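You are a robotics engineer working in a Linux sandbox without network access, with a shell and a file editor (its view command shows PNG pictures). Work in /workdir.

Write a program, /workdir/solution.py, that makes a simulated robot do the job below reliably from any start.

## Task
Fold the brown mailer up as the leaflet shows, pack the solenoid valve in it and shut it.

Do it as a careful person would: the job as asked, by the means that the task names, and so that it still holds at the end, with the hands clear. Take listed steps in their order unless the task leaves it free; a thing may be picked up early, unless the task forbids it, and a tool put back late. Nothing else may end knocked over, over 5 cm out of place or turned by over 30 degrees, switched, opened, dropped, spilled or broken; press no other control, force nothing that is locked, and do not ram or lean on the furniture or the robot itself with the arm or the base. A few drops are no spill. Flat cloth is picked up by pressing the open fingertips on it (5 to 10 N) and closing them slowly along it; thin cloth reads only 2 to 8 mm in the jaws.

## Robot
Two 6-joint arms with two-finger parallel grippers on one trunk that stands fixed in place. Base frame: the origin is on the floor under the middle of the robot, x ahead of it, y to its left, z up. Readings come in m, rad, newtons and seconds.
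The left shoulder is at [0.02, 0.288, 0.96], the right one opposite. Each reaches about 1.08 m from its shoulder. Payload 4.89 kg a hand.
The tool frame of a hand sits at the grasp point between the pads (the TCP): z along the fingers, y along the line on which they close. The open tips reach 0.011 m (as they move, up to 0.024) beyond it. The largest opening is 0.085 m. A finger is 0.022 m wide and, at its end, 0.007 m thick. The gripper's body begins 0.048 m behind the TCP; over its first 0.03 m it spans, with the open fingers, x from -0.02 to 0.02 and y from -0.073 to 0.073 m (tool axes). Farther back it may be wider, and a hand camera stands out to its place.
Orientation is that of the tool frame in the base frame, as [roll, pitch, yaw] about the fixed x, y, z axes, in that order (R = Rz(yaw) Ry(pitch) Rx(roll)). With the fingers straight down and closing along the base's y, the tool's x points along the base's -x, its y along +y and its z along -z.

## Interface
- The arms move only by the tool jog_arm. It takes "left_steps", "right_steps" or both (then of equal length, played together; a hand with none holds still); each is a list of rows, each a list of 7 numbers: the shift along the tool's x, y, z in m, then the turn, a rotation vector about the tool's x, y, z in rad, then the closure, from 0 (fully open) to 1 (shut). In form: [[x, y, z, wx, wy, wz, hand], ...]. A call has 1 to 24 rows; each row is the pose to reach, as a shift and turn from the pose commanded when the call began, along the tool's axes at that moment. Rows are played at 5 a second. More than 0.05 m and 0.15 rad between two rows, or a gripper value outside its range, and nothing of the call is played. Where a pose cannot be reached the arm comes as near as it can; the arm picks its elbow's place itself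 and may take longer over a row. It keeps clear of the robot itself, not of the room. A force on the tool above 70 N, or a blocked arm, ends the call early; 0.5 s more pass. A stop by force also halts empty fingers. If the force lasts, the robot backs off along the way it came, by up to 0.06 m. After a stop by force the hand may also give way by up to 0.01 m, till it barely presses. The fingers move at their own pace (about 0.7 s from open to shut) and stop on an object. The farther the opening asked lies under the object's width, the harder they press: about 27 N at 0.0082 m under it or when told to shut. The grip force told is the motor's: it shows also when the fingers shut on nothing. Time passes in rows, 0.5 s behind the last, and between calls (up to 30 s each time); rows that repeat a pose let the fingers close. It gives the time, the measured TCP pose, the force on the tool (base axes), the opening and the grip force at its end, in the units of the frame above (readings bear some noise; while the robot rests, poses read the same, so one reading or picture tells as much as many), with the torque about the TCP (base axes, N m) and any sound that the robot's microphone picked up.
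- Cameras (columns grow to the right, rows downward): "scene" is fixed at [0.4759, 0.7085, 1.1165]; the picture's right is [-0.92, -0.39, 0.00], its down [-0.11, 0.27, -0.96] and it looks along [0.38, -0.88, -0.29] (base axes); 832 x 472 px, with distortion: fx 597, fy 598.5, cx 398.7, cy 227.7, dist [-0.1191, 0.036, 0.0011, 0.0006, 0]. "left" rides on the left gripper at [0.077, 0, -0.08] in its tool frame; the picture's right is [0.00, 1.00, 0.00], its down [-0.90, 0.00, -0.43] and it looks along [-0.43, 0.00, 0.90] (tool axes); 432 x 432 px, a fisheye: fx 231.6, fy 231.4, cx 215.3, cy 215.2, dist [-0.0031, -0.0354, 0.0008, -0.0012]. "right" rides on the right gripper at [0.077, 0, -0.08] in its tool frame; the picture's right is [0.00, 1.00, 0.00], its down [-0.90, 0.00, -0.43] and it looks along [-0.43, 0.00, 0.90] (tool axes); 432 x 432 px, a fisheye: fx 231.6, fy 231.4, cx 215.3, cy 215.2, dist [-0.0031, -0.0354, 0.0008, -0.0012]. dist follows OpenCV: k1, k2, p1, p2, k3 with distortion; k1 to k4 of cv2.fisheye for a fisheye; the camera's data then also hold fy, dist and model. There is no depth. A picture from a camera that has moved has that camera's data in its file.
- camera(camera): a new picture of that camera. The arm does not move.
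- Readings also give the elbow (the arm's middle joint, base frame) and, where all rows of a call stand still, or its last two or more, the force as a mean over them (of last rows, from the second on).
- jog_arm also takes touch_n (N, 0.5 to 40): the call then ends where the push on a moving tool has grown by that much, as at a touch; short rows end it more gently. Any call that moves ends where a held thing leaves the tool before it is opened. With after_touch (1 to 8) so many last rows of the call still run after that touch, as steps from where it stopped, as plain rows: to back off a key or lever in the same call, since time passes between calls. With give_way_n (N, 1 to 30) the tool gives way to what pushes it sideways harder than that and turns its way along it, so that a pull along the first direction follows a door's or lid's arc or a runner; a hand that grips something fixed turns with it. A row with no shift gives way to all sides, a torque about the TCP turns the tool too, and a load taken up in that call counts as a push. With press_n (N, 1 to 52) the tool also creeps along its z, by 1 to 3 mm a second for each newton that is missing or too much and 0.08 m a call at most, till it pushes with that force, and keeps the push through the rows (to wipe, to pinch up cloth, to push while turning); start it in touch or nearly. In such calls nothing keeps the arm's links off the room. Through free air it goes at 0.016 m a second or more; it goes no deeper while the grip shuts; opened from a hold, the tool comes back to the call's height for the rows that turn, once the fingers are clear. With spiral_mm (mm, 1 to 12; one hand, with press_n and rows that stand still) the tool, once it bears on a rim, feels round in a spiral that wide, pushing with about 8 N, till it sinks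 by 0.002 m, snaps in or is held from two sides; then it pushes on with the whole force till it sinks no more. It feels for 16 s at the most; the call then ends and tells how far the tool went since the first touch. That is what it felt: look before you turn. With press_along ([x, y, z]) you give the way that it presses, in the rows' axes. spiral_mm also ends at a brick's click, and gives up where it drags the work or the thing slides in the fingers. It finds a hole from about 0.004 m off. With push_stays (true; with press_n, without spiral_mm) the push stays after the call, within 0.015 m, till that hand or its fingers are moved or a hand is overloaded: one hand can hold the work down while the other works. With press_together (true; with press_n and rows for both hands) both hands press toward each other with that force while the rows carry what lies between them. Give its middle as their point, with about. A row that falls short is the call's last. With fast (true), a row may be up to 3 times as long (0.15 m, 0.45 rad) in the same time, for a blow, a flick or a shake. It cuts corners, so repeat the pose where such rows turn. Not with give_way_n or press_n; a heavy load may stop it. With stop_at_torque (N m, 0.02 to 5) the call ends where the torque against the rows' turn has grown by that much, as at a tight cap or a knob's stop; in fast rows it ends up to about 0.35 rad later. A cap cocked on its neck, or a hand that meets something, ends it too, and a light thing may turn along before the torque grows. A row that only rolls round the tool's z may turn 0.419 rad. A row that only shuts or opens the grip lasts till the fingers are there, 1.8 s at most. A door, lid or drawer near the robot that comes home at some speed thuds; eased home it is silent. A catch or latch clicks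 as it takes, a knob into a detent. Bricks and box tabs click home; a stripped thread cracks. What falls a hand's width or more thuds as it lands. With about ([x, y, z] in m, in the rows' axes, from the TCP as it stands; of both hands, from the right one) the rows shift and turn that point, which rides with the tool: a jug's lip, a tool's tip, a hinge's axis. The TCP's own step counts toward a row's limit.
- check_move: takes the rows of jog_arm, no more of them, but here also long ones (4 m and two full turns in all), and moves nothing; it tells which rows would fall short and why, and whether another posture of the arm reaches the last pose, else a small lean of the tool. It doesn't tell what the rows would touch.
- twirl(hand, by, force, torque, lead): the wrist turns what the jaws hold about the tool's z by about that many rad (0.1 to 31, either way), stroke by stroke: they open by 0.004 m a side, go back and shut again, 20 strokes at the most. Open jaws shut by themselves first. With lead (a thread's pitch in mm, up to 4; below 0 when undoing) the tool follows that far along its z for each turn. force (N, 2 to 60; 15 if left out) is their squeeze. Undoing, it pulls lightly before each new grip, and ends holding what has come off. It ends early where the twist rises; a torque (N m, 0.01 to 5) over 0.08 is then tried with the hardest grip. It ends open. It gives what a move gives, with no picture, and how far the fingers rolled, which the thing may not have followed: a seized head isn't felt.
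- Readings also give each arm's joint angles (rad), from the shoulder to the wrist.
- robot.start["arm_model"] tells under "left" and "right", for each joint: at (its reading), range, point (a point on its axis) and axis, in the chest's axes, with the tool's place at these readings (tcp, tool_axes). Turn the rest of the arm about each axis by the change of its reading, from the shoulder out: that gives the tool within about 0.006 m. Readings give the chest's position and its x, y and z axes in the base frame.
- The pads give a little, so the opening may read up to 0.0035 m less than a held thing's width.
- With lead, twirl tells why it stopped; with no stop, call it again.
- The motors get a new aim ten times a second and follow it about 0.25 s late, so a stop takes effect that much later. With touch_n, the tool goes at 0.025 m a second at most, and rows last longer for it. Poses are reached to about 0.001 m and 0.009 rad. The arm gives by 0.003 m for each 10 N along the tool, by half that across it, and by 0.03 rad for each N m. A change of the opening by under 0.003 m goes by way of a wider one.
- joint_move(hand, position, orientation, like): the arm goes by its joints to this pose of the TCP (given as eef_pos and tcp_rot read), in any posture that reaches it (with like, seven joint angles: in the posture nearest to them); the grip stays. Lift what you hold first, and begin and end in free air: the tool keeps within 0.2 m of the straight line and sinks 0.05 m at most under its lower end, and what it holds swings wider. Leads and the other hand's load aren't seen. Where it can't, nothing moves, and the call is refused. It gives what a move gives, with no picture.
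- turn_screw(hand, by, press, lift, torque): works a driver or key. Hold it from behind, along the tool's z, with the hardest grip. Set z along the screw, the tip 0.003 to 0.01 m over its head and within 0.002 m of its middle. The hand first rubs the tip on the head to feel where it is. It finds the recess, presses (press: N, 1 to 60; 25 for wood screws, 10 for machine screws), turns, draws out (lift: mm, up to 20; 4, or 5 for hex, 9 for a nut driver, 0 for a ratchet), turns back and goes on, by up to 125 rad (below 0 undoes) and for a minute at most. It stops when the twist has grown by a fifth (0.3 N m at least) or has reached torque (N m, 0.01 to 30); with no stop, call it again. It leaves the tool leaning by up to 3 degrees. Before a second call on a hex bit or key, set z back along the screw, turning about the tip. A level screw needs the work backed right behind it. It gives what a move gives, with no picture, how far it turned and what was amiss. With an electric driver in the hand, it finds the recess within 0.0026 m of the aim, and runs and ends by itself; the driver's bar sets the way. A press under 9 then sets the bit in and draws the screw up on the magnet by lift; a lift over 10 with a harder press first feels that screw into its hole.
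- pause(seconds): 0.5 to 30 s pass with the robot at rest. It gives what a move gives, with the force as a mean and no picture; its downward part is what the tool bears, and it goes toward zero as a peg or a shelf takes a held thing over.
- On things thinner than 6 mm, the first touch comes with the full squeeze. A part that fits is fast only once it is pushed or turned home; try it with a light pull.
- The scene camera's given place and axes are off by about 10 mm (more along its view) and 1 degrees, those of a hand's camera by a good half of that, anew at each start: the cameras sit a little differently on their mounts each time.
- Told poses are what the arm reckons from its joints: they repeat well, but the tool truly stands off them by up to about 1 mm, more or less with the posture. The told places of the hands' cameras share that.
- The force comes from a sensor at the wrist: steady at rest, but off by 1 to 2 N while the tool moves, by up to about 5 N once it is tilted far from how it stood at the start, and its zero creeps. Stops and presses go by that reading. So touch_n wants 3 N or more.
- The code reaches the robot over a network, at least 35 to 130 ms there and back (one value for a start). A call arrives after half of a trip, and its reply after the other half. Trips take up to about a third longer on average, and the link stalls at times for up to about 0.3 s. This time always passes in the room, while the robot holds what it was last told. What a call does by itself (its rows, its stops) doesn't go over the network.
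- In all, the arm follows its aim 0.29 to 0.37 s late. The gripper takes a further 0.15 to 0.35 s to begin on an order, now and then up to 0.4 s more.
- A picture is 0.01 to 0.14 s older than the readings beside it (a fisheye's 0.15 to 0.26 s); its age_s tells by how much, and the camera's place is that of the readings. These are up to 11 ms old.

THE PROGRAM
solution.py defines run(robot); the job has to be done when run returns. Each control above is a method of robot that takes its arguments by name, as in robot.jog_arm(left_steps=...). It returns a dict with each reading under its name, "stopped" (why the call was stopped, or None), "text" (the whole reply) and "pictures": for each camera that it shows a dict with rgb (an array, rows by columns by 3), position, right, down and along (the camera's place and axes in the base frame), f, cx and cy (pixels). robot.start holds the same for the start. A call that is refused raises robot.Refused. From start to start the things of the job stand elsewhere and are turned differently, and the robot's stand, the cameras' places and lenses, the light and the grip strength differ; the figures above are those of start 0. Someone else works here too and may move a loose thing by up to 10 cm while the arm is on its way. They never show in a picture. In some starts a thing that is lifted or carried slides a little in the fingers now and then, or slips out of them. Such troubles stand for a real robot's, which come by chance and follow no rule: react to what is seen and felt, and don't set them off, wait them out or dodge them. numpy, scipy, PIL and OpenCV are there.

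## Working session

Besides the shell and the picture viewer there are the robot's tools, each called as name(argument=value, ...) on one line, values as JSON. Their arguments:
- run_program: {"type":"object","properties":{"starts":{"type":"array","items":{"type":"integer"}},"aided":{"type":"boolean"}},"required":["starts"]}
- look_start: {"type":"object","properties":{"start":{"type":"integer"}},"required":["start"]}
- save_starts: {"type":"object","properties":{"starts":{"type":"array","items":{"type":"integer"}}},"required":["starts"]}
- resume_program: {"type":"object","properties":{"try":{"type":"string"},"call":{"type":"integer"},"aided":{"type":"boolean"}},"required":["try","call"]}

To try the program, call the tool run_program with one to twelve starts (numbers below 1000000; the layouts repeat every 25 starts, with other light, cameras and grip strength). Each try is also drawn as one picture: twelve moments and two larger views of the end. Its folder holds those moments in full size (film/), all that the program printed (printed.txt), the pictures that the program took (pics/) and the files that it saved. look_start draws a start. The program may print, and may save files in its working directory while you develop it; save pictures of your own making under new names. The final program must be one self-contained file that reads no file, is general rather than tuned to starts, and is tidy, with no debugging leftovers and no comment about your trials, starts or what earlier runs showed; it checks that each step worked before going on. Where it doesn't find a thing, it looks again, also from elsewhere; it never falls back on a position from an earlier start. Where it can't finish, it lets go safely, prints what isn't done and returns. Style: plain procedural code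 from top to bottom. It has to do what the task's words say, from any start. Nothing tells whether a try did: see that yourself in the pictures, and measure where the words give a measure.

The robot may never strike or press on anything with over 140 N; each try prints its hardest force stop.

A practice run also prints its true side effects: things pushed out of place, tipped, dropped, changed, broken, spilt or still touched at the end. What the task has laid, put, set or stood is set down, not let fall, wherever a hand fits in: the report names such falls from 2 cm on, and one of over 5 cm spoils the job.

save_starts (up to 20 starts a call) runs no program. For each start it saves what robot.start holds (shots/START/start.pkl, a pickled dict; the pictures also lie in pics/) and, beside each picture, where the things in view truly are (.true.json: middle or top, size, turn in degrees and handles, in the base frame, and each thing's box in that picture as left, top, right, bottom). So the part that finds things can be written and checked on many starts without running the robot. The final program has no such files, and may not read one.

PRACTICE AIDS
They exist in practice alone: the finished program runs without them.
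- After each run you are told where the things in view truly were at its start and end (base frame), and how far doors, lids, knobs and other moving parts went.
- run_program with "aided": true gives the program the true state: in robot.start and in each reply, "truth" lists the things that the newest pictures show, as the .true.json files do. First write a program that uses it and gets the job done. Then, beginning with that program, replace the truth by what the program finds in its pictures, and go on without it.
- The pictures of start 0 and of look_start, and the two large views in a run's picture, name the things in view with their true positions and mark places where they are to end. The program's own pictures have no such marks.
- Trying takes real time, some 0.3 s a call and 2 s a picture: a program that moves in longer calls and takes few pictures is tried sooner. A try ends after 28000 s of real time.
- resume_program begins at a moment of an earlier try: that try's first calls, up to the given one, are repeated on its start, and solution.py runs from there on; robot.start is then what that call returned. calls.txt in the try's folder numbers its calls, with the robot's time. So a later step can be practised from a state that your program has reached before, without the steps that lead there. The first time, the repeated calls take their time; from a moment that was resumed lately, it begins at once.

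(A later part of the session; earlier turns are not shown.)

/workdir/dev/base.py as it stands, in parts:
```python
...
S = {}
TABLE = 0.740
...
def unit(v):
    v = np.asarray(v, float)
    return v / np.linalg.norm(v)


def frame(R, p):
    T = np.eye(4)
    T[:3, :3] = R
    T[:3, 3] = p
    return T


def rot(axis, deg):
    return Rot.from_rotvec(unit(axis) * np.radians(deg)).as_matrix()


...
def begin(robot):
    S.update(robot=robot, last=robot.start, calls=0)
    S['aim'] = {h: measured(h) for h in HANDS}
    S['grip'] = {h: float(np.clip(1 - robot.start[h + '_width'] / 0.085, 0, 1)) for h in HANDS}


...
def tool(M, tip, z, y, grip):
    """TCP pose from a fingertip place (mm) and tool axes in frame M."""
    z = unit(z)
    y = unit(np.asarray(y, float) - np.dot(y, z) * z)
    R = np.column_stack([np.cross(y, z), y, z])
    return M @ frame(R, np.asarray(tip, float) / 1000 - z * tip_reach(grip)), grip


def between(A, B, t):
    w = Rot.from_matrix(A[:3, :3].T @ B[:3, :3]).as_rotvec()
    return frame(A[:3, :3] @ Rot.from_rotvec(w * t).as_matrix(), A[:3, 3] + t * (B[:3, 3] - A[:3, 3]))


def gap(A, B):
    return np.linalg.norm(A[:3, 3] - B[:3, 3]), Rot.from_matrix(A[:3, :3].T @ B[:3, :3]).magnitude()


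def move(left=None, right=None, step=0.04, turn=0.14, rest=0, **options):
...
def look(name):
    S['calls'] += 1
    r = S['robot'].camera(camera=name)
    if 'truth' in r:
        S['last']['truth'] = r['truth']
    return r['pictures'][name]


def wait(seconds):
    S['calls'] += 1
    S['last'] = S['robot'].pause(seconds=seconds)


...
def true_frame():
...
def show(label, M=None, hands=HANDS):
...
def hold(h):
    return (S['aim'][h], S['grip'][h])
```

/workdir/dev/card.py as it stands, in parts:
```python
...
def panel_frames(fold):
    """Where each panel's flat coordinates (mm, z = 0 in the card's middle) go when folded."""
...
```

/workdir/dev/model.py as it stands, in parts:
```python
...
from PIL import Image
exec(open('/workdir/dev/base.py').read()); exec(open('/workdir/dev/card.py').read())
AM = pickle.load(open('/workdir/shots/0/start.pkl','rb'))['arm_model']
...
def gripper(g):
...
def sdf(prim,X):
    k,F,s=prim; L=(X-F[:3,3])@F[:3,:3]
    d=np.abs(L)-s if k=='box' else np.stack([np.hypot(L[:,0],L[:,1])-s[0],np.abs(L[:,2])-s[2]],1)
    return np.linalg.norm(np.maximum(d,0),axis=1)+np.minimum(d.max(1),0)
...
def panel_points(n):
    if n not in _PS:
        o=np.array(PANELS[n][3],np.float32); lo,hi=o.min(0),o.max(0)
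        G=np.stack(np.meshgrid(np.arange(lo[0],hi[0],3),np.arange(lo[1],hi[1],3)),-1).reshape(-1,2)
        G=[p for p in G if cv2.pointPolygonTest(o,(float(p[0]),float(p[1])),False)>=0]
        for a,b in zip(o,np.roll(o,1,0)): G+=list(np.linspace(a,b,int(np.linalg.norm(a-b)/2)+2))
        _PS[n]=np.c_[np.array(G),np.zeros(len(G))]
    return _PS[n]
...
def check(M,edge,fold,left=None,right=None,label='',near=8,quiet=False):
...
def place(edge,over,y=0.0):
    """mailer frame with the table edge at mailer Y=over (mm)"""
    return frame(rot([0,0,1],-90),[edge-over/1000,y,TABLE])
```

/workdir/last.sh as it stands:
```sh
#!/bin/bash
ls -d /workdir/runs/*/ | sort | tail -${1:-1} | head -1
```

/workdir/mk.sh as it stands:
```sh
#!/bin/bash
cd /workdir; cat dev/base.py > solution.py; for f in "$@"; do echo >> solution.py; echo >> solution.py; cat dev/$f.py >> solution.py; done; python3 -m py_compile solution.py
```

View /workdir/tmp/a.png

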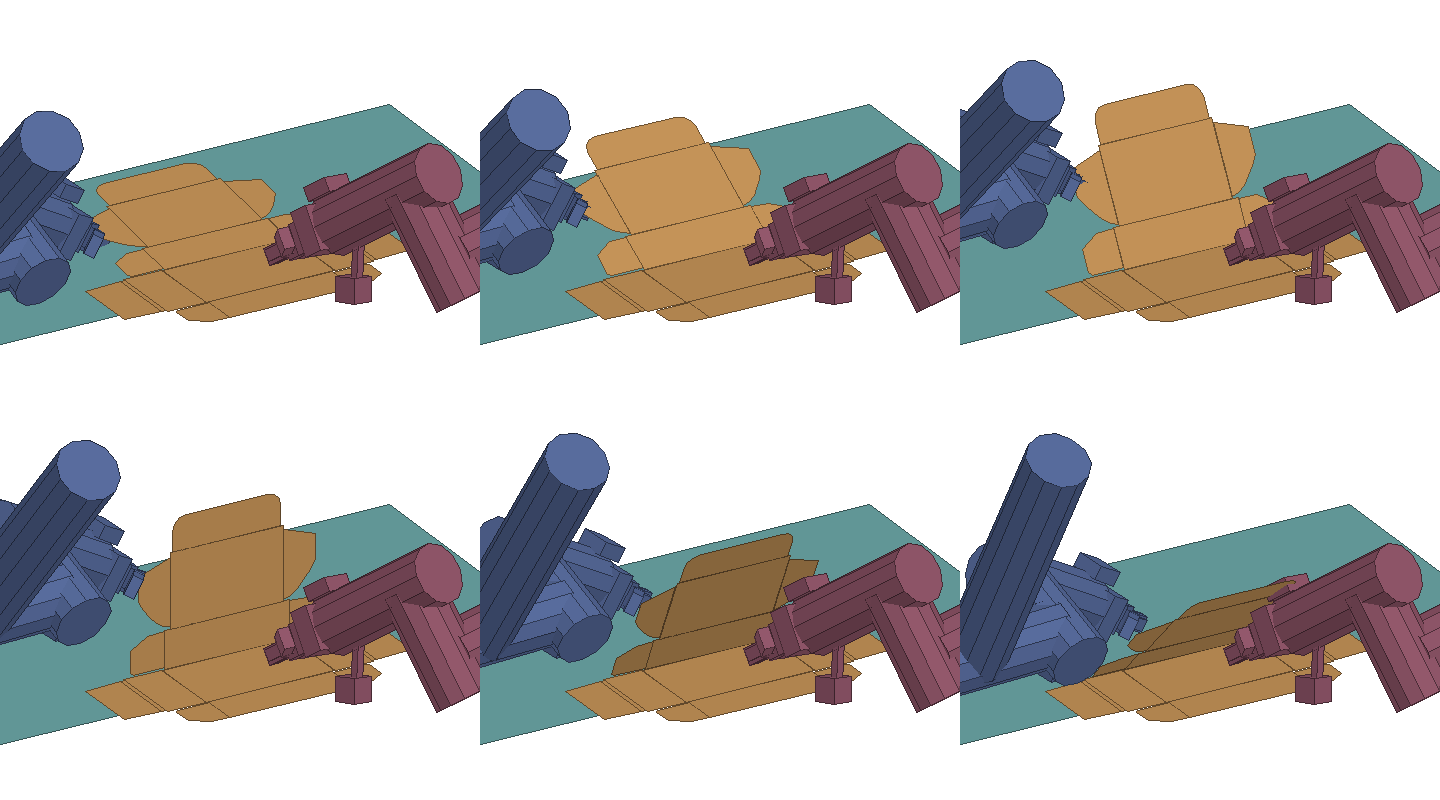

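```bash
cd /workdir; cat > tmp/t1.py <<'E'
exec(open('/workdir/dev/model.py').read())
for edge in (0.55,0.68):
    M=place(edge,-30)
    hold_=tool(M,[50,0,3+8],[-0.6,0.7,-0.55],[-1,-1,0],1)
    for a in (8,30,60,90,115,138):
        b=np.radians(a); u=np.array([0,np.cos(b),np.sin(b)]); n=np.array([0,-np.sin(b),np.cos(b)])
        p=np.array([-108,54,1.5])+u*118-n*np.interp(a,[0,60,90,138],[24,24,18,9])
        w=tool(M,p,[0.8,0.25,-0.5],[0,-1,0],1)
        arms=check(M,edge,{'back':a},w,hold_,label=f'{edge} {a}')
E
python3 tmp/t1.py
cat > dev/e2.py <<'E'
EDGE = 0.620
DOWN = np.array([0, 0, -1.0])


def goal_frame():
    return frame(rot([0, 0, 1], -90), [EDGE + 0.030, 0, TABLE])


def press(h, n, **k):
    move(**{h: hold(h)}, rest=6, press_n=n, push_stays=True, press_along=list(S['aim'][h][:3, :3].T @ DOWN), **k)


def slide():
    for k in range(3):
        look('scene')
        M, G = true_frame(), goal_frame()
        show('slide')
        d, a = gap(M, G)
        if d < 0.003 and a < 0.02:
            return
        def at(F, z):
            return dict(left=tool(F, [-120, 25, z], DOWN, [-1, 0, 0], 1), right=tool(F, [120, 25, z], DOWN, [-1, 0, 0], 1))
        move(**at(M, 15))
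        move(**at(M, 3), rest=3, press_n=6)
        show('pressed', M)
        X = G @ np.linalg.inv(M)
        move(left=(X @ S['aim']['left'], 1), right=(X @ S['aim']['right'], 1), step=0.02, press_n=6)
        show('moved', G)
        move(**at(G, 15))


def lid_at(M, a):
    b = np.radians(a)
    u, n = np.array([0, np.cos(b), np.sin(b)]), np.array([0, -np.sin(b), np.cos(b)])
    p = np.array([-108, 54, 1.5]) + u * 118 - n * np.interp(a, [0, 60, 90, 138], [24, 24, 18, 9])
    p[2] = max(p[2], 12)
    return tool(M, p, [0.8, 0.25, -0.5], [0, -1, 0], 1)


def back_wall(M):
    Z, Y = [-0.6, 0.7, -0.55], [-1, -1, 0]
    move(left=[tool(M, [-150, 100, 80], DOWN, [-1, 0, 0], 1), tool(M, [-150, 172, 30], [0.8, 0.25, -0.5], [0, -1, 0], 1), tool(M, [-150, 172, 12], [0.8, 0.25, -0.5], [0, -1, 0], 1)],
         right=[tool(M, [100, -20, 60], DOWN, [-1, 0, 0], 1), tool(M, [20, -50, 30], Z, Y, 1), tool(M, [20, -50, 16], Z, Y, 1)])
    show('above', M)
    move(right=tool(M, [20, -50, 6], Z, Y, 1), step=0.004)
    show('seesaw', M)
    look('scene')
    move(left=lid_at(M, 0))
    show('under', M)
    move(right=[tool(M, [20, -50, 25], Z, Y, 1), tool(M, [50, 0, 30], Z, Y, 1), tool(M, [50, 0, 14], Z, Y, 1)], step=0.02)
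    show('over', M)
    press('right', 15)
    show('held', M)
    for a0, a1 in ((20, 40), (50, 90), (100, 120), (130, 138)):
        move(left=[lid_at(M, a) for a in range(a0, a1, 10)] + [lid_at(M, a1)])
        show('at %d' % a1, M)
    look('scene')
    wait(5)
    show('waited', M)
    move(left=[lid_at(M, a) for a in range(130, 59, -10)])
    show('back', M)
    look('scene')


def run(robot):
    begin(robot)
    slide()
    back_wall(true_frame())
E
./mk.sh e2
```

```text
0.55 8 l:pad+-table -15 | l:pad+~left wing -4 | r:pad+~base -1 | r:camera~right front ear -1
0.55 30 l:pad+~left wing -5 | r:pad+~base -1 | r:camera~right front ear -1
0.55 60 l:back+~left wing -4 | r:pad+~base -1 | r:camera~right front ear -1
0.55 90 l:back+~left wing -4 | r:pad+~base -1 | r:camera~right front ear -1
0.55 115 l:back+~left wing -3 | r:pad+~base -1 | r:camera~right front ear -1
0.55 138 l:back+~left wing -4 | r:pad+~base -1 | r:bbox~lid -2 | r:bbox~flap -1 | r:camera~right front ear -1 | r:body~right wing -10
0.68 8 l:pad+-table -15 | l:pad+~left wing -4 | r:pad+~base -1 | r:camera~right front ear -1
0.68 30 l:pad+~left wing -5 | r:pad+~base -1 | r:camera~right front ear -1
0.68 60 l:back+~left wing -4 | r:pad+~base -1 | r:camera~right front ear -1
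0.68 90 l:back+~left wing -4 | r:pad+~base -1 | r:camera~right front ear -1
0.68 115 l:back+~left wing -3 | r:pad+~base -1 | r:camera~right front ear -1
0.68 138 l:back+~left wing -4 | r:pad+~base -1 | r:bbox~lid -2 | r:bbox~flap -1 | r:camera~right front ear -1 | r:body~right wing -10
```

```bash
cd /workdir; cat >> dev/model.py <<'E'
def aim(az,tilt,roll=0):
    """tool axes z,y: hand stands towards az (deg, 0=+X, -90=front), tilted from upright; roll 0 = camera on the low side"""
    R=rot([0,0,1],az)@rot([0,1,0],tilt)@np.array([[1,0,0],[0,-1,0],[0,0,-1.]])@rot([0,0,1],roll)
    return R[:,2],R[:,1]
def cloud(folds,skip=()):
    X=[]
    for fold in folds:
        for pn,F in panel_frames(fold).items():
            if pn not in skip: X.append(panel_points(pn)[::2]@F[:3,:3].T+F[:3,3])
    return np.vstack(X)
_G={}
def clear(T,g,X,skip=('pad+','pad-','back+','back-')):
    """T in the mailer's frame"""
    if g not in _G: _G[g]=gripper(g)
    L=(X-T[:3,3]*1000)@T[:3,:3]
    return min((sdf(p,L).min()-1.5,n) for n,p in _G[g].items() if n not in skip)
I4=np.eye(4)
E
cat > tmp/t2.py <<'E'
exec(open('/workdir/dev/model.py').read())
import itertools
X=cloud([{'back':138},{'back':0}])
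res=[]
for x,y,az,t,r in itertools.product((30,55),(0,),(-90,-70,-50,-30,0),(45,55,62,68),(-135,-90,-45,-20,0,20,45,90,135)):
    T,g=tool(I4,[x,y,3+10*np.sin(np.radians(t))],*aim(az,t,r),1)
    res.append((clear(T,1,X),x,y,az,t,r))
for r in sorted(res,reverse=True)[:15]: print(r)
E
time python3 tmp/t2.py
```

```text
((np.float64(7.749983813418538), 'spring+'), 30, 0, -90, 68, 0)
((np.float64(7.727945725848665), 'spring+'), 55, 0, -90, 68, 0)
((np.float64(7.367334193399035), 'camera'), 55, 0, -70, 68, 0)
((np.float64(4.849497266947464), 'coupler-'), 55, 0, -70, 68, 20)
((np.float64(4.727836363983479), 'spring-'), 30, 0, -70, 68, 20)
((np.float64(4.699857363742494), 'spring-'), 55, 0, -90, 68, 20)
((np.float64(4.636452870403479), 'spring+'), 55, 0, -90, 68, -20)
((np.float64(4.559070004030733), 'spring-'), 30, 0, -90, 68, 20)
((np.float64(4.548302906991455), 'spring+'), 30, 0, -90, 68, -20)
((np.float64(3.9186061467010633), 'bbox'), 30, 0, -70, 68, 0)
((np.float64(3.291250199086652), 'camera'), 55, 0, -70, 68, -20)
((np.float64(1.7418480880397604), 'bbox'), 55, 0, -50, 68, 0)
((np.float64(0.9443945626777812), 'body'), 55, 0, -70, 62, -135)
((np.float64(0.9443945626777803), 'body'), 55, 0, -70, 62, 45)
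((np.float64(0.5448052201229672), 'bbox'), 55, 0, -50, 68, 20)
real	0m6.552s
user	0m6.622s
sys	0m0.053s
```

```bash
cd /workdir; python3 - <<'E'
s=open('dev/base.py').read()
s=s.replace('''def between(''','''def lean(side, tilt, roll=0):
    """Tool axes z and y of a hand that leans towards the azimuth `side`; at roll 0 its camera is on the low side."""
    R = rot([0, 0, 1], side) @ rot([0, 1, 0], tilt) @ np.diag([1.0, -1, -1]) @ rot([0, 0, 1], roll)
    return R[:, 2], R[:, 1]


def touch(M, point, normal, z, y):
    """Pose in which the shut fingertips just touch the plane through `point` (mm in M)."""
    n, z = unit(normal), unit(z)
    y = unit(np.asarray(y, float) - np.dot(y, z) * z)
    stand = 11 * abs(np.cross(y, z) @ n) + max(7.5 * abs(y @ n), 13.5 * abs(y @ n) - 10 * abs(z @ n))
    return tool(M, np.asarray(point, float) + n * stand, z, y, 1)


def between(''')
open('dev/base.py','w').write(s)
s=open('dev/e2.py').read()
i=s.index('def lid_at')
s=s[:i]+'''def lid_at(M, a):
    b = np.radians(a)
    u, n = np.array([0, np.cos(b), np.sin(b)]), np.array([0, -np.sin(b), np.cos(b)])
    keys = [0, 60, 95, 108, 120, 140]
    x, r, d, side, tilt, roll = (np.interp(a, keys, v) for v in ([-108, -108, -106, -80, -66, -66], [118, 118, 118, 98, 46, 44], [24, 24, 16, 12, 12, 11],
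                                                           [195, 195, 190, 165, 155, 165], [59, 59, 57, 50, 42, 35], [180, 180, 170, 130, 100, 90]))
    p = np.array([x, 54, 1.5]) + u * r - n * d
    p[2] = max(p[2], 12)
    return tool(M, p, *lean(side, tilt, roll), 1)


def back_wall(M):
    H = lean(-90, 60)
    U = [0, 0, 1]
    move(left=[tool(M, [-150, 100, 80], DOWN, [-1, 0, 0], 1), tool(M, [-150, 172, 30], *lean(195, 59, 180), 1), tool(M, [-150, 172, 12], *lean(195, 59, 180), 1)],
         right=[tool(M, [100, -20, 60], DOWN, [-1, 0, 0], 1), touch(M, [0, -48, 30], U, *H), touch(M, [0, -48, 5], U, *H)])
    show('above', M)
    move(right=touch(M, [0, -48, -1], U, *H), step=0.003)
    show('seesaw', M)
    look('scene')
    move(left=lid_at(M, 0))
    show('under', M)
    move(right=[touch(M, [0, -48, 15], U, *H), touch(M, [0, 10, 20], U, *H), touch(M, [0, 10, 5], U, *H)], step=0.02)
    show('over', M)
    press('right', 20)
    show('held', M)
    for a0, a1 in ((20, 40), (50, 90), (96, 108), (114, 120), (126, 138)):
        move(left=[lid_at(M, a) for a in range(a0, a1, 6 if a0 > 90 else 10)] + [lid_at(M, a1)])
        show('at %d' % a1, M)
    look('scene')
    wait(5)
    show('waited', M)
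    move(left=[tool(M, [-70, 50, 56], *lean(165, 45, 90), 1), tool(M, [-90, 85, 52], *lean(165, 55, 90), 1), tool(M, [-170, 100, 70], *lean(180, 55, 90), 1)], step=0.02)
    show('back', M)
    look('scene')


def run(robot):
    begin(robot)
    slide()
    back_wall(true_frame())
'''
open('dev/e2.py','w').write(s)
E
cat > tmp/t1.py <<'E'
exec(open('/workdir/dev/model.py').read()); exec(open('/workdir/dev/e2.py').read())
for edge in (0.55,0.68):
    M=place(edge,-30)
    hold_=touch(M,[0,10,3],[0,0,1],*lean(-90,60))
    for a in (12,30,60,90,96,102,108,114,120,126,138):
        arms=check(M,edge,{'back':a},lid_at(M,a),hold_,label=f'{edge} {a}',near=4)
    print(Q)
E
python3 tmp/t1.py
```

```text
0.55 12 l:pad+~left wing -5 | r:pad+~base 1
0.55 30 l:pad+~left wing -5 | r:pad+~base 1
0.55 60 l:back+~left wing -4 | r:pad+~base 1
0.55 90 l:back+~left wing -3 | r:pad+~base 1
0.55 96 l:back+~left wing -2 | r:pad+~base 1
0.55 102 l:knuckle+~left wing -3 | r:pad+~base 1
0.55 108 l:pad+~lid 0 | l:pad+~left wing -1 | r:pad+~base 1
0.55 114 l:pad+~lid -1 | l:pad-~left wing 2 | r:pad+~base 1
0.55 120 l:pad+~back 1 | l:pad+~lid 1 | r:pad+~base 1
0.55 126 l:pad-~back 2 | l:pad+~lid 2 | r:pad+~base 1
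0.55 138 l limit q[0.12 0.64 1.78 2.31 0.96 2.93] | l:pad-~back 0 | l:pad+~lid 3 | r:pad+~base 1 | r:bbox~lid -5 | r:bbox~flap -11
{'left': array([0.11712316, 0.63784304, 1.78255056, 2.30522233, 0.95709902,
       2.92542292]), 'right': array([0.68870746, 1.00128111, 1.9338611 , 3.86387809, 2.15360573,
       0.39030864])}
0.68 12 l:pad+~left wing -5 | r:pad+~base 1
0.68 30 l:pad+~left wing -5 | r:pad+~base 1
0.68 60 l:back+~left wing -4 | r:pad+~base 1
0.68 90 l:back+~left wing -3 | r:pad+~base 1
0.68 96 l:back+~left wing -2 | r:pad+~base 1
0.68 102 l:knuckle+~left wing -3 | r:pad+~base 1
0.68 108 l:pad+~lid 0 | l:pad+~left wing -1 | r:pad+~base 1
0.68 114 l:pad+~lid -1 | l:pad-~left wing 2 | r:pad+~base 1
0.68 120 l:pad+~back 1 | l:pad+~lid 1 | r:pad+~base 1
0.68 126 l:pad-~back 2 | l:pad+~lid 2 | r:pad+~base 1
0.68 138 l limit q[0.1  0.86 1.34 2.07 0.96 2.9 ] | l:pad-~back 0 | l:pad+~lid 3 | r:pad+~base 1 | r:bbox~lid -5 | r:bbox~flap -11
{'left': array([0.09658338, 0.85651053, 1.34115326, 2.06811496, 0.95962779,
       2.90047798]), 'right': array([0.54938253, 1.07428239, 1.65839791, 3.70839946, 2.03999935,
       0.29692938])}
```

```bash
cd /workdir; sed -i 's/\[180, 180, 170, 130, 100, 90\]/[180, 180, 180, 180, 180, 180]/; s/lean(165, 45, 90)/lean(165, 45, 180)/; s/lean(165, 55, 90)/lean(165, 55, 180)/; s/lean(180, 55, 90)/lean(180, 55, 180)/' dev/e2.py; python3 tmp/t1.py | grep -v '^0.55' | cut -c1-150; ./mk.sh e2
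```

```text
{'left': array([0.1172543 , 0.63792608, 1.78227797, 2.30489278, 0.95711871,
       1.37210976]), 'right': array([0.68870746, 1.00128111, 1.9338611 , 3.86387809, 2.15360573,
       0.39030864])}
0.68 12 l:pad+~left wing -5 | r:pad+~base 1
0.68 30 l:pad+~left wing -5 | r:pad+~base 1
0.68 60 l:back+~left wing -4 | r:pad+~base 1
0.68 90 l:back+~left wing -2 | r:pad+~base 1
0.68 96 l:back+~left wing -2 | r:pad+~base 1
0.68 102 l:knuckle+~left wing -2 | r:pad+~base 1
0.68 108 l:back+~lid 1 | l:coupler+~left wing -2 | r:pad+~base 1
0.68 114 l:back+~lid 2 | l:back+~left wing 1 | r:pad+~base 1
0.68 120 l:back+~back 3 | l:back+~lid 4 | r:pad+~base 1
0.68 126 l:back+~back 3 | l:back+~lid 4 | r:pad+~base 1
0.68 138 l:pad+~back 2 | l:back+~lid 4 | r:pad+~base 1 | r:bbox~lid -5 | r:bbox~flap -11
{'left': array([0.09668166, 0.8566025 , 1.34088817, 2.06784431, 0.95963082,
       1.34716497]), 'right': array([0.54938253, 1.07428239, 1.65839791, 3.70839946, 2.03999935,
       0.29692938])}
```

run_program(starts=[7], aided=true)

```text
start 7: the program ran to its end; ended at 43 s after 30 calls; force stops 0; side effects: mailer is still touched; picture: runs/014_start7/film.png
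truly, at the start (base frame, m): brown mailer middle [0.755, -0.081, 0.741], turned -88.0 degrees; solenoid valve middle [0.885, -0.391, 0.753], turned -27.0 degrees; brown mailer inside top [0.759, -0.081, 0.743], turned -88.0 degrees; brown mailer left front ear middle [0.67, 0.029, 0.741], turned to -0.0 degrees (shut 90.0, open 0.0); brown mailer left wall top middle [0.748, 0.071, 0.741], turned to 0.0 degrees (shut 90.0, open 0.0); brown mailer left inner wall middle [0.747, 0.101, 0.741], turned to 0.0 degrees (shut 90.0, open 0.0); brown mailer left outer wall middle [0.75, 0.04, 0.741], turned to -0.0 degrees (shut 90.0, open 0.0); brown mailer front wall middle [0.674, -0.084, 0.741], turned to 0.0 degrees (shut 90.0, open 0.0); brown mailer right front ear middle [0.68, -0.198, 0.741], turned to -0.0 degrees (shut 90.0, open 0.0); brown mailer right inner wall middle [0.763, -0.263, 0.741], turned to 0.0 degrees (shut 90.0, open 0.0); brown mailer right wall top middle [0.761, -0.232, 0.741], turned to 0.0 degrees (shut 90.0, open 0.0); brown mailer left back ear middle [0.83, 0.036, 0.741], turned to 0.0 degrees (shut 90.0, open 0.0); brown mailer right outer wall middle [0.76, -0.202, 0.741], turned to -0.0 degrees (shut 90.0, open 0.0); brown mailer back wall middle [0.836, -0.077, 0.741], turned to -0.0 degrees (shut 90.0, open 0.0); brown mailer left lid wing middle [0.913, 0.028, 0.741], turned to 0.0 degrees (shut 90.0, open 0.0)
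truly, at the end (base frame, m): brown mailer middle [0.65, -0.006, 0.741], turned -91.0 degrees; solenoid valve middle [0.885, -0.391, 0.753], turned -27.0 degrees; brown mailer inside top [0.654, -0.006, 0.743], turned -91.0 degrees; brown mailer front wall middle [0.569, -0.004, 0.742], turned to 0.2 degrees (shut 90.0, open 0.0); brown mailer back wall middle [0.732, -0.008, 0.744], turned to 5.9 degrees (shut 90.0, open 0.0); brown mailer left back ear middle [0.733, 0.105, 0.744], turned to 0.2 degrees (shut 90.0, open 0.0); brown mailer left outer wall middle [0.653, 0.115, 0.741], turned to 0.0 degrees (shut 90.0, open 0.0); brown mailer left inner wall middle [0.655, 0.176, 0.742], turned to -0.0 degrees (shut 90.0, open 0.0); brown mailer right outer wall middle [0.647, -0.127, 0.741], turned to 0.0 degrees (shut 90.0, open 0.0); brown mailer left front ear middle [0.573, 0.109, 0.742], turned to 0.2 degrees (shut 90.0, open 0.0); brown mailer left lid wing middle [0.814, 0.091, 0.758], turned to 21.0 degrees (shut 90.0, open 0.0); brown mailer left wall top middle [0.654, 0.146, 0.742], turned to 1.1 degrees (shut 90.0, open 0.0); brown mailer right front ear middle [0.567, -0.118, 0.742], turned to 0.1 degrees (shut 90.0, open 0.0); brown mailer right back ear middle [0.727, -0.121, 0.744], turned to 0.1 degrees (shut 90.0, open 0.0); brown mailer right wall top middle [0.646, -0.158, 0.742], turned to 0.9 degrees (shut 90.0, open 0.0); brown mailer lid middle [0.811, -0.01, 0.751], turned to -1.9 degrees (shut 90.0, open 0.0)
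truly, parts that move: brown mailer left front ear turns from 90 (shut) to 0 (open) degrees: -0 at the start, -0 to 0.2 on the way, 0.2 at the end; brown mailer left wall top turns from 90 (shut) to 0 (open) degrees: 0 at the start, 0 to 1.2 on the way, 1.1 at the end; brown mailer left inner wall turns from 90 (shut) to 0 (open) degrees: 0 at the start, 0 to 0 on the way, -0 at the end; brown mailer left outer wall turns from 90 (shut) to 0 (open) degrees: -0 at the start, -0 to -0 on the way, 0 at the end; brown mailer front wall turns from 90 (shut) to 0 (open) degrees: 0 at the start, 0 to 0.2 on the way, 0.2 at the end; brown mailer right front ear turns from 90 (shut) to 0 (open) degrees: -0 at the start, -0 to 0.1 on the way, 0.1 at the end; brown mailer right inner wall turns from 90 (shut) to 0 (open) degrees: 0 at the start, 0 to 0 on the way, -0 at the end; brown mailer right wall top turns from 90 (shut) to 0 (open) degrees: 0 at the start, 0 to 0.9 on the way, 0.9 at the end
```

```bash
cd $(/workdir/last.sh); pwd; cut -c1-250 log.txt; ls pics | grep png
```

```text
/workdir/runs/014_start7
[1 0s] slide: box [0.755, -0.081, 0.741] y-88 t0 
[3 4s] pressed: box [0.755, -0.081, 0.741] y-88 t0  | l tip [-119.9, 25.0, 2.0] F [-0.8, -1.3, 5.7] w0.0 | r tip [119.9, 24.9, 2.6] F [0.5, -1.8, 7.7] w0.0
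[4 6s] moved: box [0.683, -0.021, 0.741] y-91 t0  | l tip [-119.5, 24.9, 1.9] F [1.7, 1.5, 5.5] w0.0 | r tip [120.5, 25.5, 2.8] F [1.9, 2.6, 3.9] w0.0
[6 7s] slide: box [0.683, -0.02, 0.742] y-91 t0 
[8 10s] pressed: box [0.683, -0.02, 0.741] y-91 t0 Rt=1 | l tip [-120.2, 24.8, 1.9] F [-0.7, -1.4, 8.2] w0.0 | r tip [119.9, 24.1, 2.5] F [0.8, -2.2, 10.1] w0.0
[9 12s] moved: box [0.66, -0.005, 0.741] y-90 t0 Rt=1 | l tip [-119.8, 25.7, 2.1] F [2.2, 1.9, 6.6] w0.0 | r tip [120.6, 25.1, 2.7] F [1.9, 1.6, 6.2] w0.0
[11 12s] slide: box [0.659, -0.004, 0.742] y-90 t0 Rt=1
[13 15s] pressed: box [0.659, -0.004, 0.741] y-90 t0 Lt=1 Rt=1 | l tip [-121.0, 24.5, 1.9] F [-0.9, -1.8, 9.1] w0.0 | r tip [119.4, 24.0, 2.6] F [1.2, -2.5, 9.4] w0.0
[14 16s] moved: box [0.653, -0.001, 0.741] y-90 t0 Lt=1 Rt=1 | l tip [-120.2, 25.1, 2.0] F [1.2, 2.6, 4.9] w0.0 | r tip [119.8, 24.3, 2.6] F [1.1, 1.9, 4.1] w0.0
[16 21s] above: box [0.652, -0.001, 0.742] y-90 t0 Lt=1 Rt=1 | l tip [-150.9, 171.1, 8.7] F [1.1, 0.5, 1.3] w0.0 | r tip [-0.3, -49.1, 13.0] F [4.5, -1.0, -0.5] w0.0
[17 22s] seesaw: box [0.652, -0.001, 0.745] y-90 t9 Lt=1 Rt=1 | l tip [-150.9, 171.0, 8.7] F [0.8, 1.2, 0.7] w0.0 | r tip [-0.4, -49.1, 7.5] F [4.0, -0.7, 0.9] w0.0
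[19 23s] under: box [0.65, -0.006, 0.745] y-91 t9 Lt=1 Rt=1 | l tip [-108.9, 170.9, 8.5] F [0.2, 1.4, -0.6] w0.0 | r tip [-0.4, -49.2, 7.1] F [4.4, -1.5, 0.2] w0.0
[20 25s] over: box [0.65, -0.006, 0.743] y-91 t5 B=3 lid=1 Lt=1 Rt=1 Lw=5 | l tip [-108.8, 170.9, 8.5] F [0.1, 1.4, -0.9] w0.0 | r tip [-0.2, 9.5, 14.9] F [3.9, 0.6, 4.7] w0.0
[21 27s] held: box [0.65, -0.006, 0.741] y-91 t0 B=8 lid=4 Lt=1 Rt=1 Lw=11 | l tip [-108.8, 170.8, 8.6] F [-0.0, 1.8, -2.1] w0.0 | r tip [-0.1, 9.7, 12.1] F [5.0, 0.1, 15.9] w0.0
[22 28s] at 40: box [0.65, -0.006, 0.741] y-91 t0 B=18 lid=8 Lt=1 Rt=1 Lw=36 | l tip [-108.5, 158.6, 55.2] F [0.2, 2.0, -3.6] w0.0 | r tip [-0.1, 9.7, 12.1] F [5.2, -0.0, 20.4] w0.0
[23 30s] at 90: box [0.65, -0.006, 0.741] y-91 t0 B=6 lid=-2 Lt=1 Rt=1 Lw=21 | l tip [-106.7, 70.9, 116.6] F [0.6, 1.7, -0.6] w0.0 | r tip [-0.1, 9.7, 12.1] F [5.6, 0.5, 20.1] w0.0
[24 33s] at 108: box [0.65, -0.006, 0.741] y-91 t0 B=6 lid=-2 Lt=1 Rt=1 Lw=21 | l tip [-81.3, 35.2, 95.3] F [1.2, 0.5, -0.7] w0.0 | r tip [-0.1, 9.7, 12.1] F [5.4, -0.0, 20.8] w0.0
[25 34s] at 120: box [0.65, -0.006, 0.741] y-91 t0 B=6 lid=-2 Lt=1 Rt=1 Lw=21 | l tip [-67.2, 41.3, 45.1] F [0.9, 0.7, -0.7] w0.0 | r tip [-0.2, 9.7, 12.1] F [4.3, 0.2, 20.5] w0.0
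[26 35s] at 138: box [0.65, -0.006, 0.741] y-91 t0 B=6 lid=-2 Lt=1 Rt=1 Lw=21 | l tip [-67.6, 28.3, 36.9] F [0.4, 0.6, -0.3] w0.0 | r tip [-0.2, 9.7, 12.1] F [5.5, -0.3, 20.6] w0.0
[28 41s] waited: box [0.65, -0.006, 0.741] y-91 t0 B=6 lid=-2 Lt=1 Rt=1 Lw=21 | l tip [-67.7, 28.3, 36.9] F [0.6, 0.4, -0.6] w0.0 | r tip [-0.3, 9.6, 12.1] F [5.6, -0.1, 20.5] w0.0
[29 43s] back: box [0.65, -0.006, 0.741] y-91 t0 B=6 lid=-2 Lt=1 Rt=1 Lw=21 | l tip [-170.9, 100.1, 67.4] F [1.0, 1.3, -1.0] w0.0 | r tip [-0.2, 9.6, 12.1] F [6.0, 0.1, 20.4] w0.0
000_left.png
000_right.png
000_scene.png
001_scene.png
007_scene.png
013_scene.png
021_scene.png
032_scene.png
036_scene.png
```

```bash
cd /workdir; python3 - <<'E'
s=open('dev/e2.py').read()
i=s.index('def lid_at')
s=s[:i]+'''def lid_at(M, a):
    b = np.radians(a)
    u, n = np.array([0, np.cos(b), np.sin(b)]), np.array([0, -np.sin(b), np.cos(b)])
    keys = [0, 40, 75, 90, 100, 110, 120, 140]
    x, r, d, side, tilt = (np.interp(a, keys, v) for v in ([-58, -55, -55, -55, -55, -60, -66, -66], [170, 168, 168, 165, 125, 80, 46, 44], [26, 24, 16, 10, 10, 11, 12, 11],
                                                           [190, 190, 175, 150, 150, 150, 155, 165], [60, 60, 60, 58, 55, 48, 42, 35]))
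    p = np.array([x, 54, 1.5]) + u * r - n * d
    p[2] = max(p[2], 13)
    return tool(M, p, *lean(side, tilt, 180), 1)


def back_wall(M):
    H = lean(-90, 60)
    U = [0, 0, 1]
    move(left=[tool(M, [-150, 100, 80], DOWN, [-1, 0, 0], 1), tool(M, [-110, 226, 40], *lean(190, 60, 180), 1), tool(M, [-110, 226, 16], *lean(190, 60, 180), 1)],
         right=[tool(M, [100, -20, 60], DOWN, [-1, 0, 0], 1), touch(M, [0, -80, 30], U, *H), touch(M, [0, -80, 5], U, *H)])
    show('above', M)
    move(right=touch(M, [0, -80, -10], U, *H), step=0.005)
    show('seesaw', M)
    look('scene')
    move(left=lid_at(M, 0))
    show('under', M)
    move(right=[touch(M, [0, -80, 25], U, *H), touch(M, [0, 10, 25], U, *H), touch(M, [0, 10, 5], U, *H)], step=0.02)
    show('over', M)
    press('right', 20)
    show('held', M)
    for a0, a1 in ((20, 40), (50, 80), (85, 100), (105, 120), (126, 138)):
        move(left=[lid_at(M, a) for a in range(a0, a1, 5 if a0 > 80 else 10)] + [lid_at(M, a1)])
        show('at %d' % a1, M)
    look('scene')
    wait(5)
    show('waited', M)
    move(left=[tool(M, [-70, 50, 56], *lean(165, 45, 180), 1), tool(M, [-90, 85, 52], *lean(165, 55, 180), 1), tool(M, [-170, 100, 70], *lean(180, 55, 180), 1)], step=0.02)
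    show('back', M)
    look('scene')


def run(robot):
    begin(robot)
    slide()
    back_wall(true_frame())
'''
open('dev/e2.py','w').write(s)
E
sed -i 's/for a in (12,30,60,90,96,102,108,114,120,126,138)/for a in (12,30,60,75,85,90,95,100,105,110,120,138)/; s/for edge in (0.55,0.68)/for edge in (0.68,)/' tmp/t1.py; python3 tmp/t1.py | cut -c1-150; ./mk.sh e2; cat runs/014_start7/calls.txt | head -16 | tr '\n' ';'
```

```text
0.68 12 l:back+~lid -4 | l:pad+~flap -4 | l:knuckle+~left wing -7 | r:pad+~base 1
0.68 30 l:back+~lid 0 | l:back+~flap -4 | l:knuckle+~left wing -2 | r:pad+~base 1
0.68 60 l:back+~flap -4 | r:pad+~base 1
0.68 75 l:back+~lid 4 | l:back+~flap -2 | r:pad+~base 1
0.68 85 l:back+~lid 2 | l:back+~flap -2 | r:pad+~base 1
0.68 90 l:back+~lid 2 | l:back+~flap -2 | r:pad+~base 1
0.68 95 l:back+~lid -1 | l:back+~flap 1 | r:pad+~base 1
0.68 100 l:back+~lid -0 | r:pad+~base 1
0.68 105 l:back+~lid 0 | r:pad+~base 1
0.68 110 l:back+~lid 2 | r:pad+~base 1
0.68 120 l:back+~back 3 | l:back+~lid 4 | r:pad+~base 1
0.68 138 l:pad+~back 2 | l:back+~lid 4 | r:pad+~base 1 | r:bbox~lid -5 | r:bbox~flap -11
{'left': array([0.09668571, 0.8566516 , 1.34079518, 2.06777752, 0.95964138,
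       1.34717025]), 'right': array([0.54938245, 1.07428194, 1.65839705, 3.70839667, 2.03999876,
       0.29693002])}
1 0.1 s camera;2 2.8 s jog_arm;3 4.3 s jog_arm;4 6.4 s jog_arm;5 7.2 s jog_arm;6 7.3 s camera;7 8.4 s jog_arm;8 9.9 s jog_arm;9 11.5 s jog_arm;10 12.4 s jog_arm;11 12.5 s camera;12 13.4 s jog_arm;13 14.8 s jog_arm;14 15.7 s jog_arm;15 16.6 s jog_arm;16 21.1 s jog_arm;
```

```bash
cd /workdir; sed -i 's/\[170, 168, 168, 165, 125/[174, 174, 170, 165, 125/; s/\[190, 190, 175, 150/[180, 180, 172, 150/; s/lean(190, 60, 180)/lean(180, 60, 180)/g; s/-110, 226,/-110, 228,/g' dev/e2.py; python3 tmp/t1.py | cut -c1-150 | head -3; ./mk.sh e2
```

```text
0.68 12 l:pad+~flap -2 | l:coupler+~left wing -4 | r:pad+~base 1
0.68 30 l:pad+~flap -2 | r:pad+~base 1
0.68 60 l:back+~flap -2 | r:pad+~base 1
```

resume_program(try="014_start7", call=15, aided=true)

```text
start 7: the program ran to its end; ended at 45 s after 16 calls; force stops 0; side effects: mailer is still touched; picture: runs/015_start7/film.png
truly, at the start (base frame, m): brown mailer middle [0.755, -0.081, 0.741], turned -88.0 degrees; solenoid valve middle [0.885, -0.391, 0.753], turned -27.0 degrees; brown mailer inside top [0.759, -0.081, 0.743], turned -88.0 degrees; brown mailer left front ear middle [0.67, 0.029, 0.741], turned to -0.0 degrees (shut 90.0, open 0.0); brown mailer left wall top middle [0.748, 0.071, 0.741], turned to 0.0 degrees (shut 90.0, open 0.0); brown mailer left inner wall middle [0.747, 0.101, 0.741], turned to 0.0 degrees (shut 90.0, open 0.0); brown mailer left outer wall middle [0.75, 0.04, 0.741], turned to -0.0 degrees (shut 90.0, open 0.0); brown mailer front wall middle [0.674, -0.084, 0.741], turned to 0.0 degrees (shut 90.0, open 0.0); brown mailer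 right front ear middle [0.68, -0.198, 0.741], turned to -0.0 degrees (shut 90.0, open 0.0); brown mailer right inner wall middle [0.763, -0.263, 0.741], turned to 0.0 degrees (shut 90.0, open 0.0); brown mailer right wall top middle [0.761, -0.232, 0.741], turned to 0.0 degrees (shut 90.0, open 0.0); brown mailer left back ear middle [0.83, 0.036, 0.741], turned to 0.0 degrees (shut 90.0, open 0.0); brown mailer right outer wall middle [0.76, -0.202, 0.741], turned to -0.0 degrees (shut 90.0, open 0.0); brown mailer back wall middle [0.836, -0.077, 0.741], turned to -0.0 degrees (shut 90.0, open 0.0); brown mailer left lid wing middle [0.913, 0.028, 0.741], turned to 0.0 degrees (shut 90.0, open 0.0)
truly, at the end (base frame, m): brown mailer middle [0.646, -0.007, 0.741], turned -93.0 degrees; solenoid valve middle [0.885, -0.391, 0.753], turned -27.0 degrees; brown mailer inside top [0.65, -0.007, 0.743], turned -93.0 degrees; brown mailer back wall middle [0.708, -0.009, 0.768], turned to 71.1 degrees (shut 90.0, open 0.0); brown mailer front wall middle [0.564, -0.003, 0.741], turned to -0.7 degrees (shut 90.0, open 0.0); brown mailer left lid wing middle [0.738, 0.091, 0.844], turned to 1.5 degrees (shut 90.0, open 0.0); brown mailer left back ear middle [0.713, 0.104, 0.766], turned to 0.2 degrees (shut 90.0, open 0.0); brown mailer left outer wall middle [0.651, 0.114, 0.741], turned to 0.0 degrees (shut 90.0, open 0.0); brown mailer lid middle [0.733, -0.011, 0.843], turned to 1.1 degrees (shut 90.0, open 0.0); brown mailer right outer wall middle [0.64, -0.127, 0.741], turned to 0.0 degrees (shut 90.0, open 0.0); brown mailer left inner wall middle [0.654, 0.175, 0.742], turned to -0.0 degrees (shut 90.0, open 0.0); brown mailer left front ear middle [0.571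, 0.11, 0.741], turned to 0.2 degrees (shut 90.0, open 0.0); brown mailer right back ear middle [0.703, -0.123, 0.766], turned to 0.1 degrees (shut 90.0, open 0.0); brown mailer left wall top middle [0.652, 0.145, 0.742], turned to 1.1 degrees (shut 90.0, open 0.0); brown mailer right front ear middle [0.56, -0.116, 0.741], turned to 0.1 degrees (shut 90.0, open 0.0); brown mailer right wall top middle [0.639, -0.158, 0.742], turned to 0.9 degrees (shut 90.0, open 0.0)
truly, parts that move: brown mailer left front ear turns from 90 (shut) to 0 (open) degrees: -0 at the start, -0 to 0.2 on the way, 0.2 at the end; brown mailer left wall top turns from 90 (shut) to 0 (open) degrees: 0 at the start, 0 to 1.2 on the way, 1.1 at the end; brown mailer left inner wall turns from 90 (shut) to 0 (open) degrees: 0 at the start, 0 to 0 on the way, -0 at the end; brown mailer left outer wall turns from 90 (shut) to 0 (open) degrees: -0 at the start, -0 to -0 on the way, 0 at the end; brown mailer front wall turns from 90 (shut) to 0 (open) degrees: 0 at the start, -0.7 to 0.2 on the way, -0.7 at the end; brown mailer right front ear turns from 90 (shut) to 0 (open) degrees: -0 at the start, -0 to 0.1 on the way, 0.1 at the end; brown mailer right inner wall turns from 90 (shut) to 0 (open) degrees: 0 at the start, 0 to 0 on the way, -0 at the end; brown mailer right wall top turns from 90 (shut) to 0 (open) degrees: 0 at the start, 0 to 0.9 on the way, 0.9 at the end
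```

```bash
cd $(/workdir/last.sh); pwd; cut -c1-250 log.txt; ls pics | grep png | tr '\n' ' '
```

```text
/workdir/runs/015_start7
[1 17s] slide: box [0.652, -0.001, 0.742] y-90 t0 Lt=1 Rt=1
[2 21s] above: box [0.652, -0.001, 0.742] y-90 t0 Lt=1 Rt=1 | l tip [-109.1, 227.4, 16.5] F [1.2, 1.2, -0.3] w0.0 | r tip [0.4, -79.2, 15.3] F [4.3, -1.5, -0.3] w0.0
[3 22s] seesaw: box [0.651, -0.001, 0.746] y-90 t11 Lt=1 Rt=1 | l tip [-108.8, 227.6, 16.1] F [1.2, 1.2, -0.9] w0.0 | r tip [0.2, -79.0, 0.6] F [4.6, -0.5, 0.2] w0.0
[5 23s] under: box [0.646, -0.006, 0.744] y-92 t10 F=-1 B=-1 Lt=1 Rt=1 | l tip [-56.1, 227.3, 13.7] F [0.3, 1.2, -0.9] w0.0 | r tip [0.6, -79.3, 0.6] F [3.9, -1.6, 0.7] w0.0
[6 26s] over: box [0.645, -0.007, 0.743] y-93 t6 F=-1 Lt=1 Rt=1 | l tip [-56.5, 227.4, 13.5] F [0.7, 1.4, -2.1] w0.0 | r tip [0.1, 10.8, 15.5] F [4.0, -0.1, 1.5] w0.0
[7 28s] held: box [0.646, -0.007, 0.741] y-93 t0 F=-1 B=6 lid=5 Lt=1 Rt=1 | l tip [-56.5, 227.0, 13.8] F [0.7, 0.8, -2.6] w0.0 | r tip [0.1, 11.0, 11.9] F [5.4, -1.1, 15.0] w0.0
[8 29s] at 40: box [0.646, -0.007, 0.741] y-93 t0 F=-1 B=30 lid=11 tuck=1 Lt=1 Rt=1 | l tip [-54.3, 202.3, 95.7] F [-0.8, 2.8, -1.8] w0.0 | r tip [0.2, 11.1, 11.9] F [6.6, -0.4, 19.3] w0.0
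[9 32s] at 80: box [0.646, -0.007, 0.741] y-93 t0 F=-1 B=72 lid=10 tuck=1 Lt=1 | l tip [-55.2, 97.2, 165.4] F [1.3, 2.1, -1.1] w0.0 | r tip [0.1, 11.1, 11.9] F [5.9, -0.8, 19.7] w0.0
[10 33s] at 100: box [0.646, -0.007, 0.741] y-93 t0 F=-1 B=93 lid=7 tuck=1 Lt=1 | l tip [-55.0, 42.4, 126.8] F [1.4, 2.1, 0.4] w0.0 | r tip [0.0, 11.1, 11.9] F [5.9, -0.5, 19.7] w0.0
[11 35s] at 120: box [0.646, -0.007, 0.741] y-93 t0 F=-1 B=110 lid=2 Lt=1 | l tip [-66.3, 41.4, 48.5] F [1.4, 1.9, 1.3] w0.0 | r tip [0.0, 11.1, 11.9] F [6.0, -0.5, 19.5] w0.0
[12 36s] at 138: box [0.646, -0.007, 0.741] y-93 t0 F=-1 B=128 lid=2 tuck=1 Lt=1 | l tip [-66.2, 29.1, 40.0] F [-0.5, 2.8, 2.3] w0.0 | r tip [0.0, 11.0, 11.9] F [6.2, -1.3, 19.9] w0.0
[14 42s] waited: box [0.646, -0.007, 0.741] y-93 t0 F=-1 B=128 lid=2 tuck=1 Lt=1 | l tip [-66.2, 29.0, 39.9] F [-0.4, 2.1, 2.0] w0.0 | r tip [0.0, 11.0, 11.9] F [6.2, -1.3, 19.6] w0.0
[15 45s] back: box [0.646, -0.007, 0.741] y-93 t0 F=-1 B=71 lid=1 Lt=1 Rt=1 Lw=2 | l tip [-169.9, 100.7, 70.3] F [0.9, 0.9, -1.1] w0.0 | r tip [0.0, 11.0, 11.9] F [6.5, -1.5, 20.0] w0.0
020_scene.png 024_scene.png 035_scene.png 039_scene.png 
```

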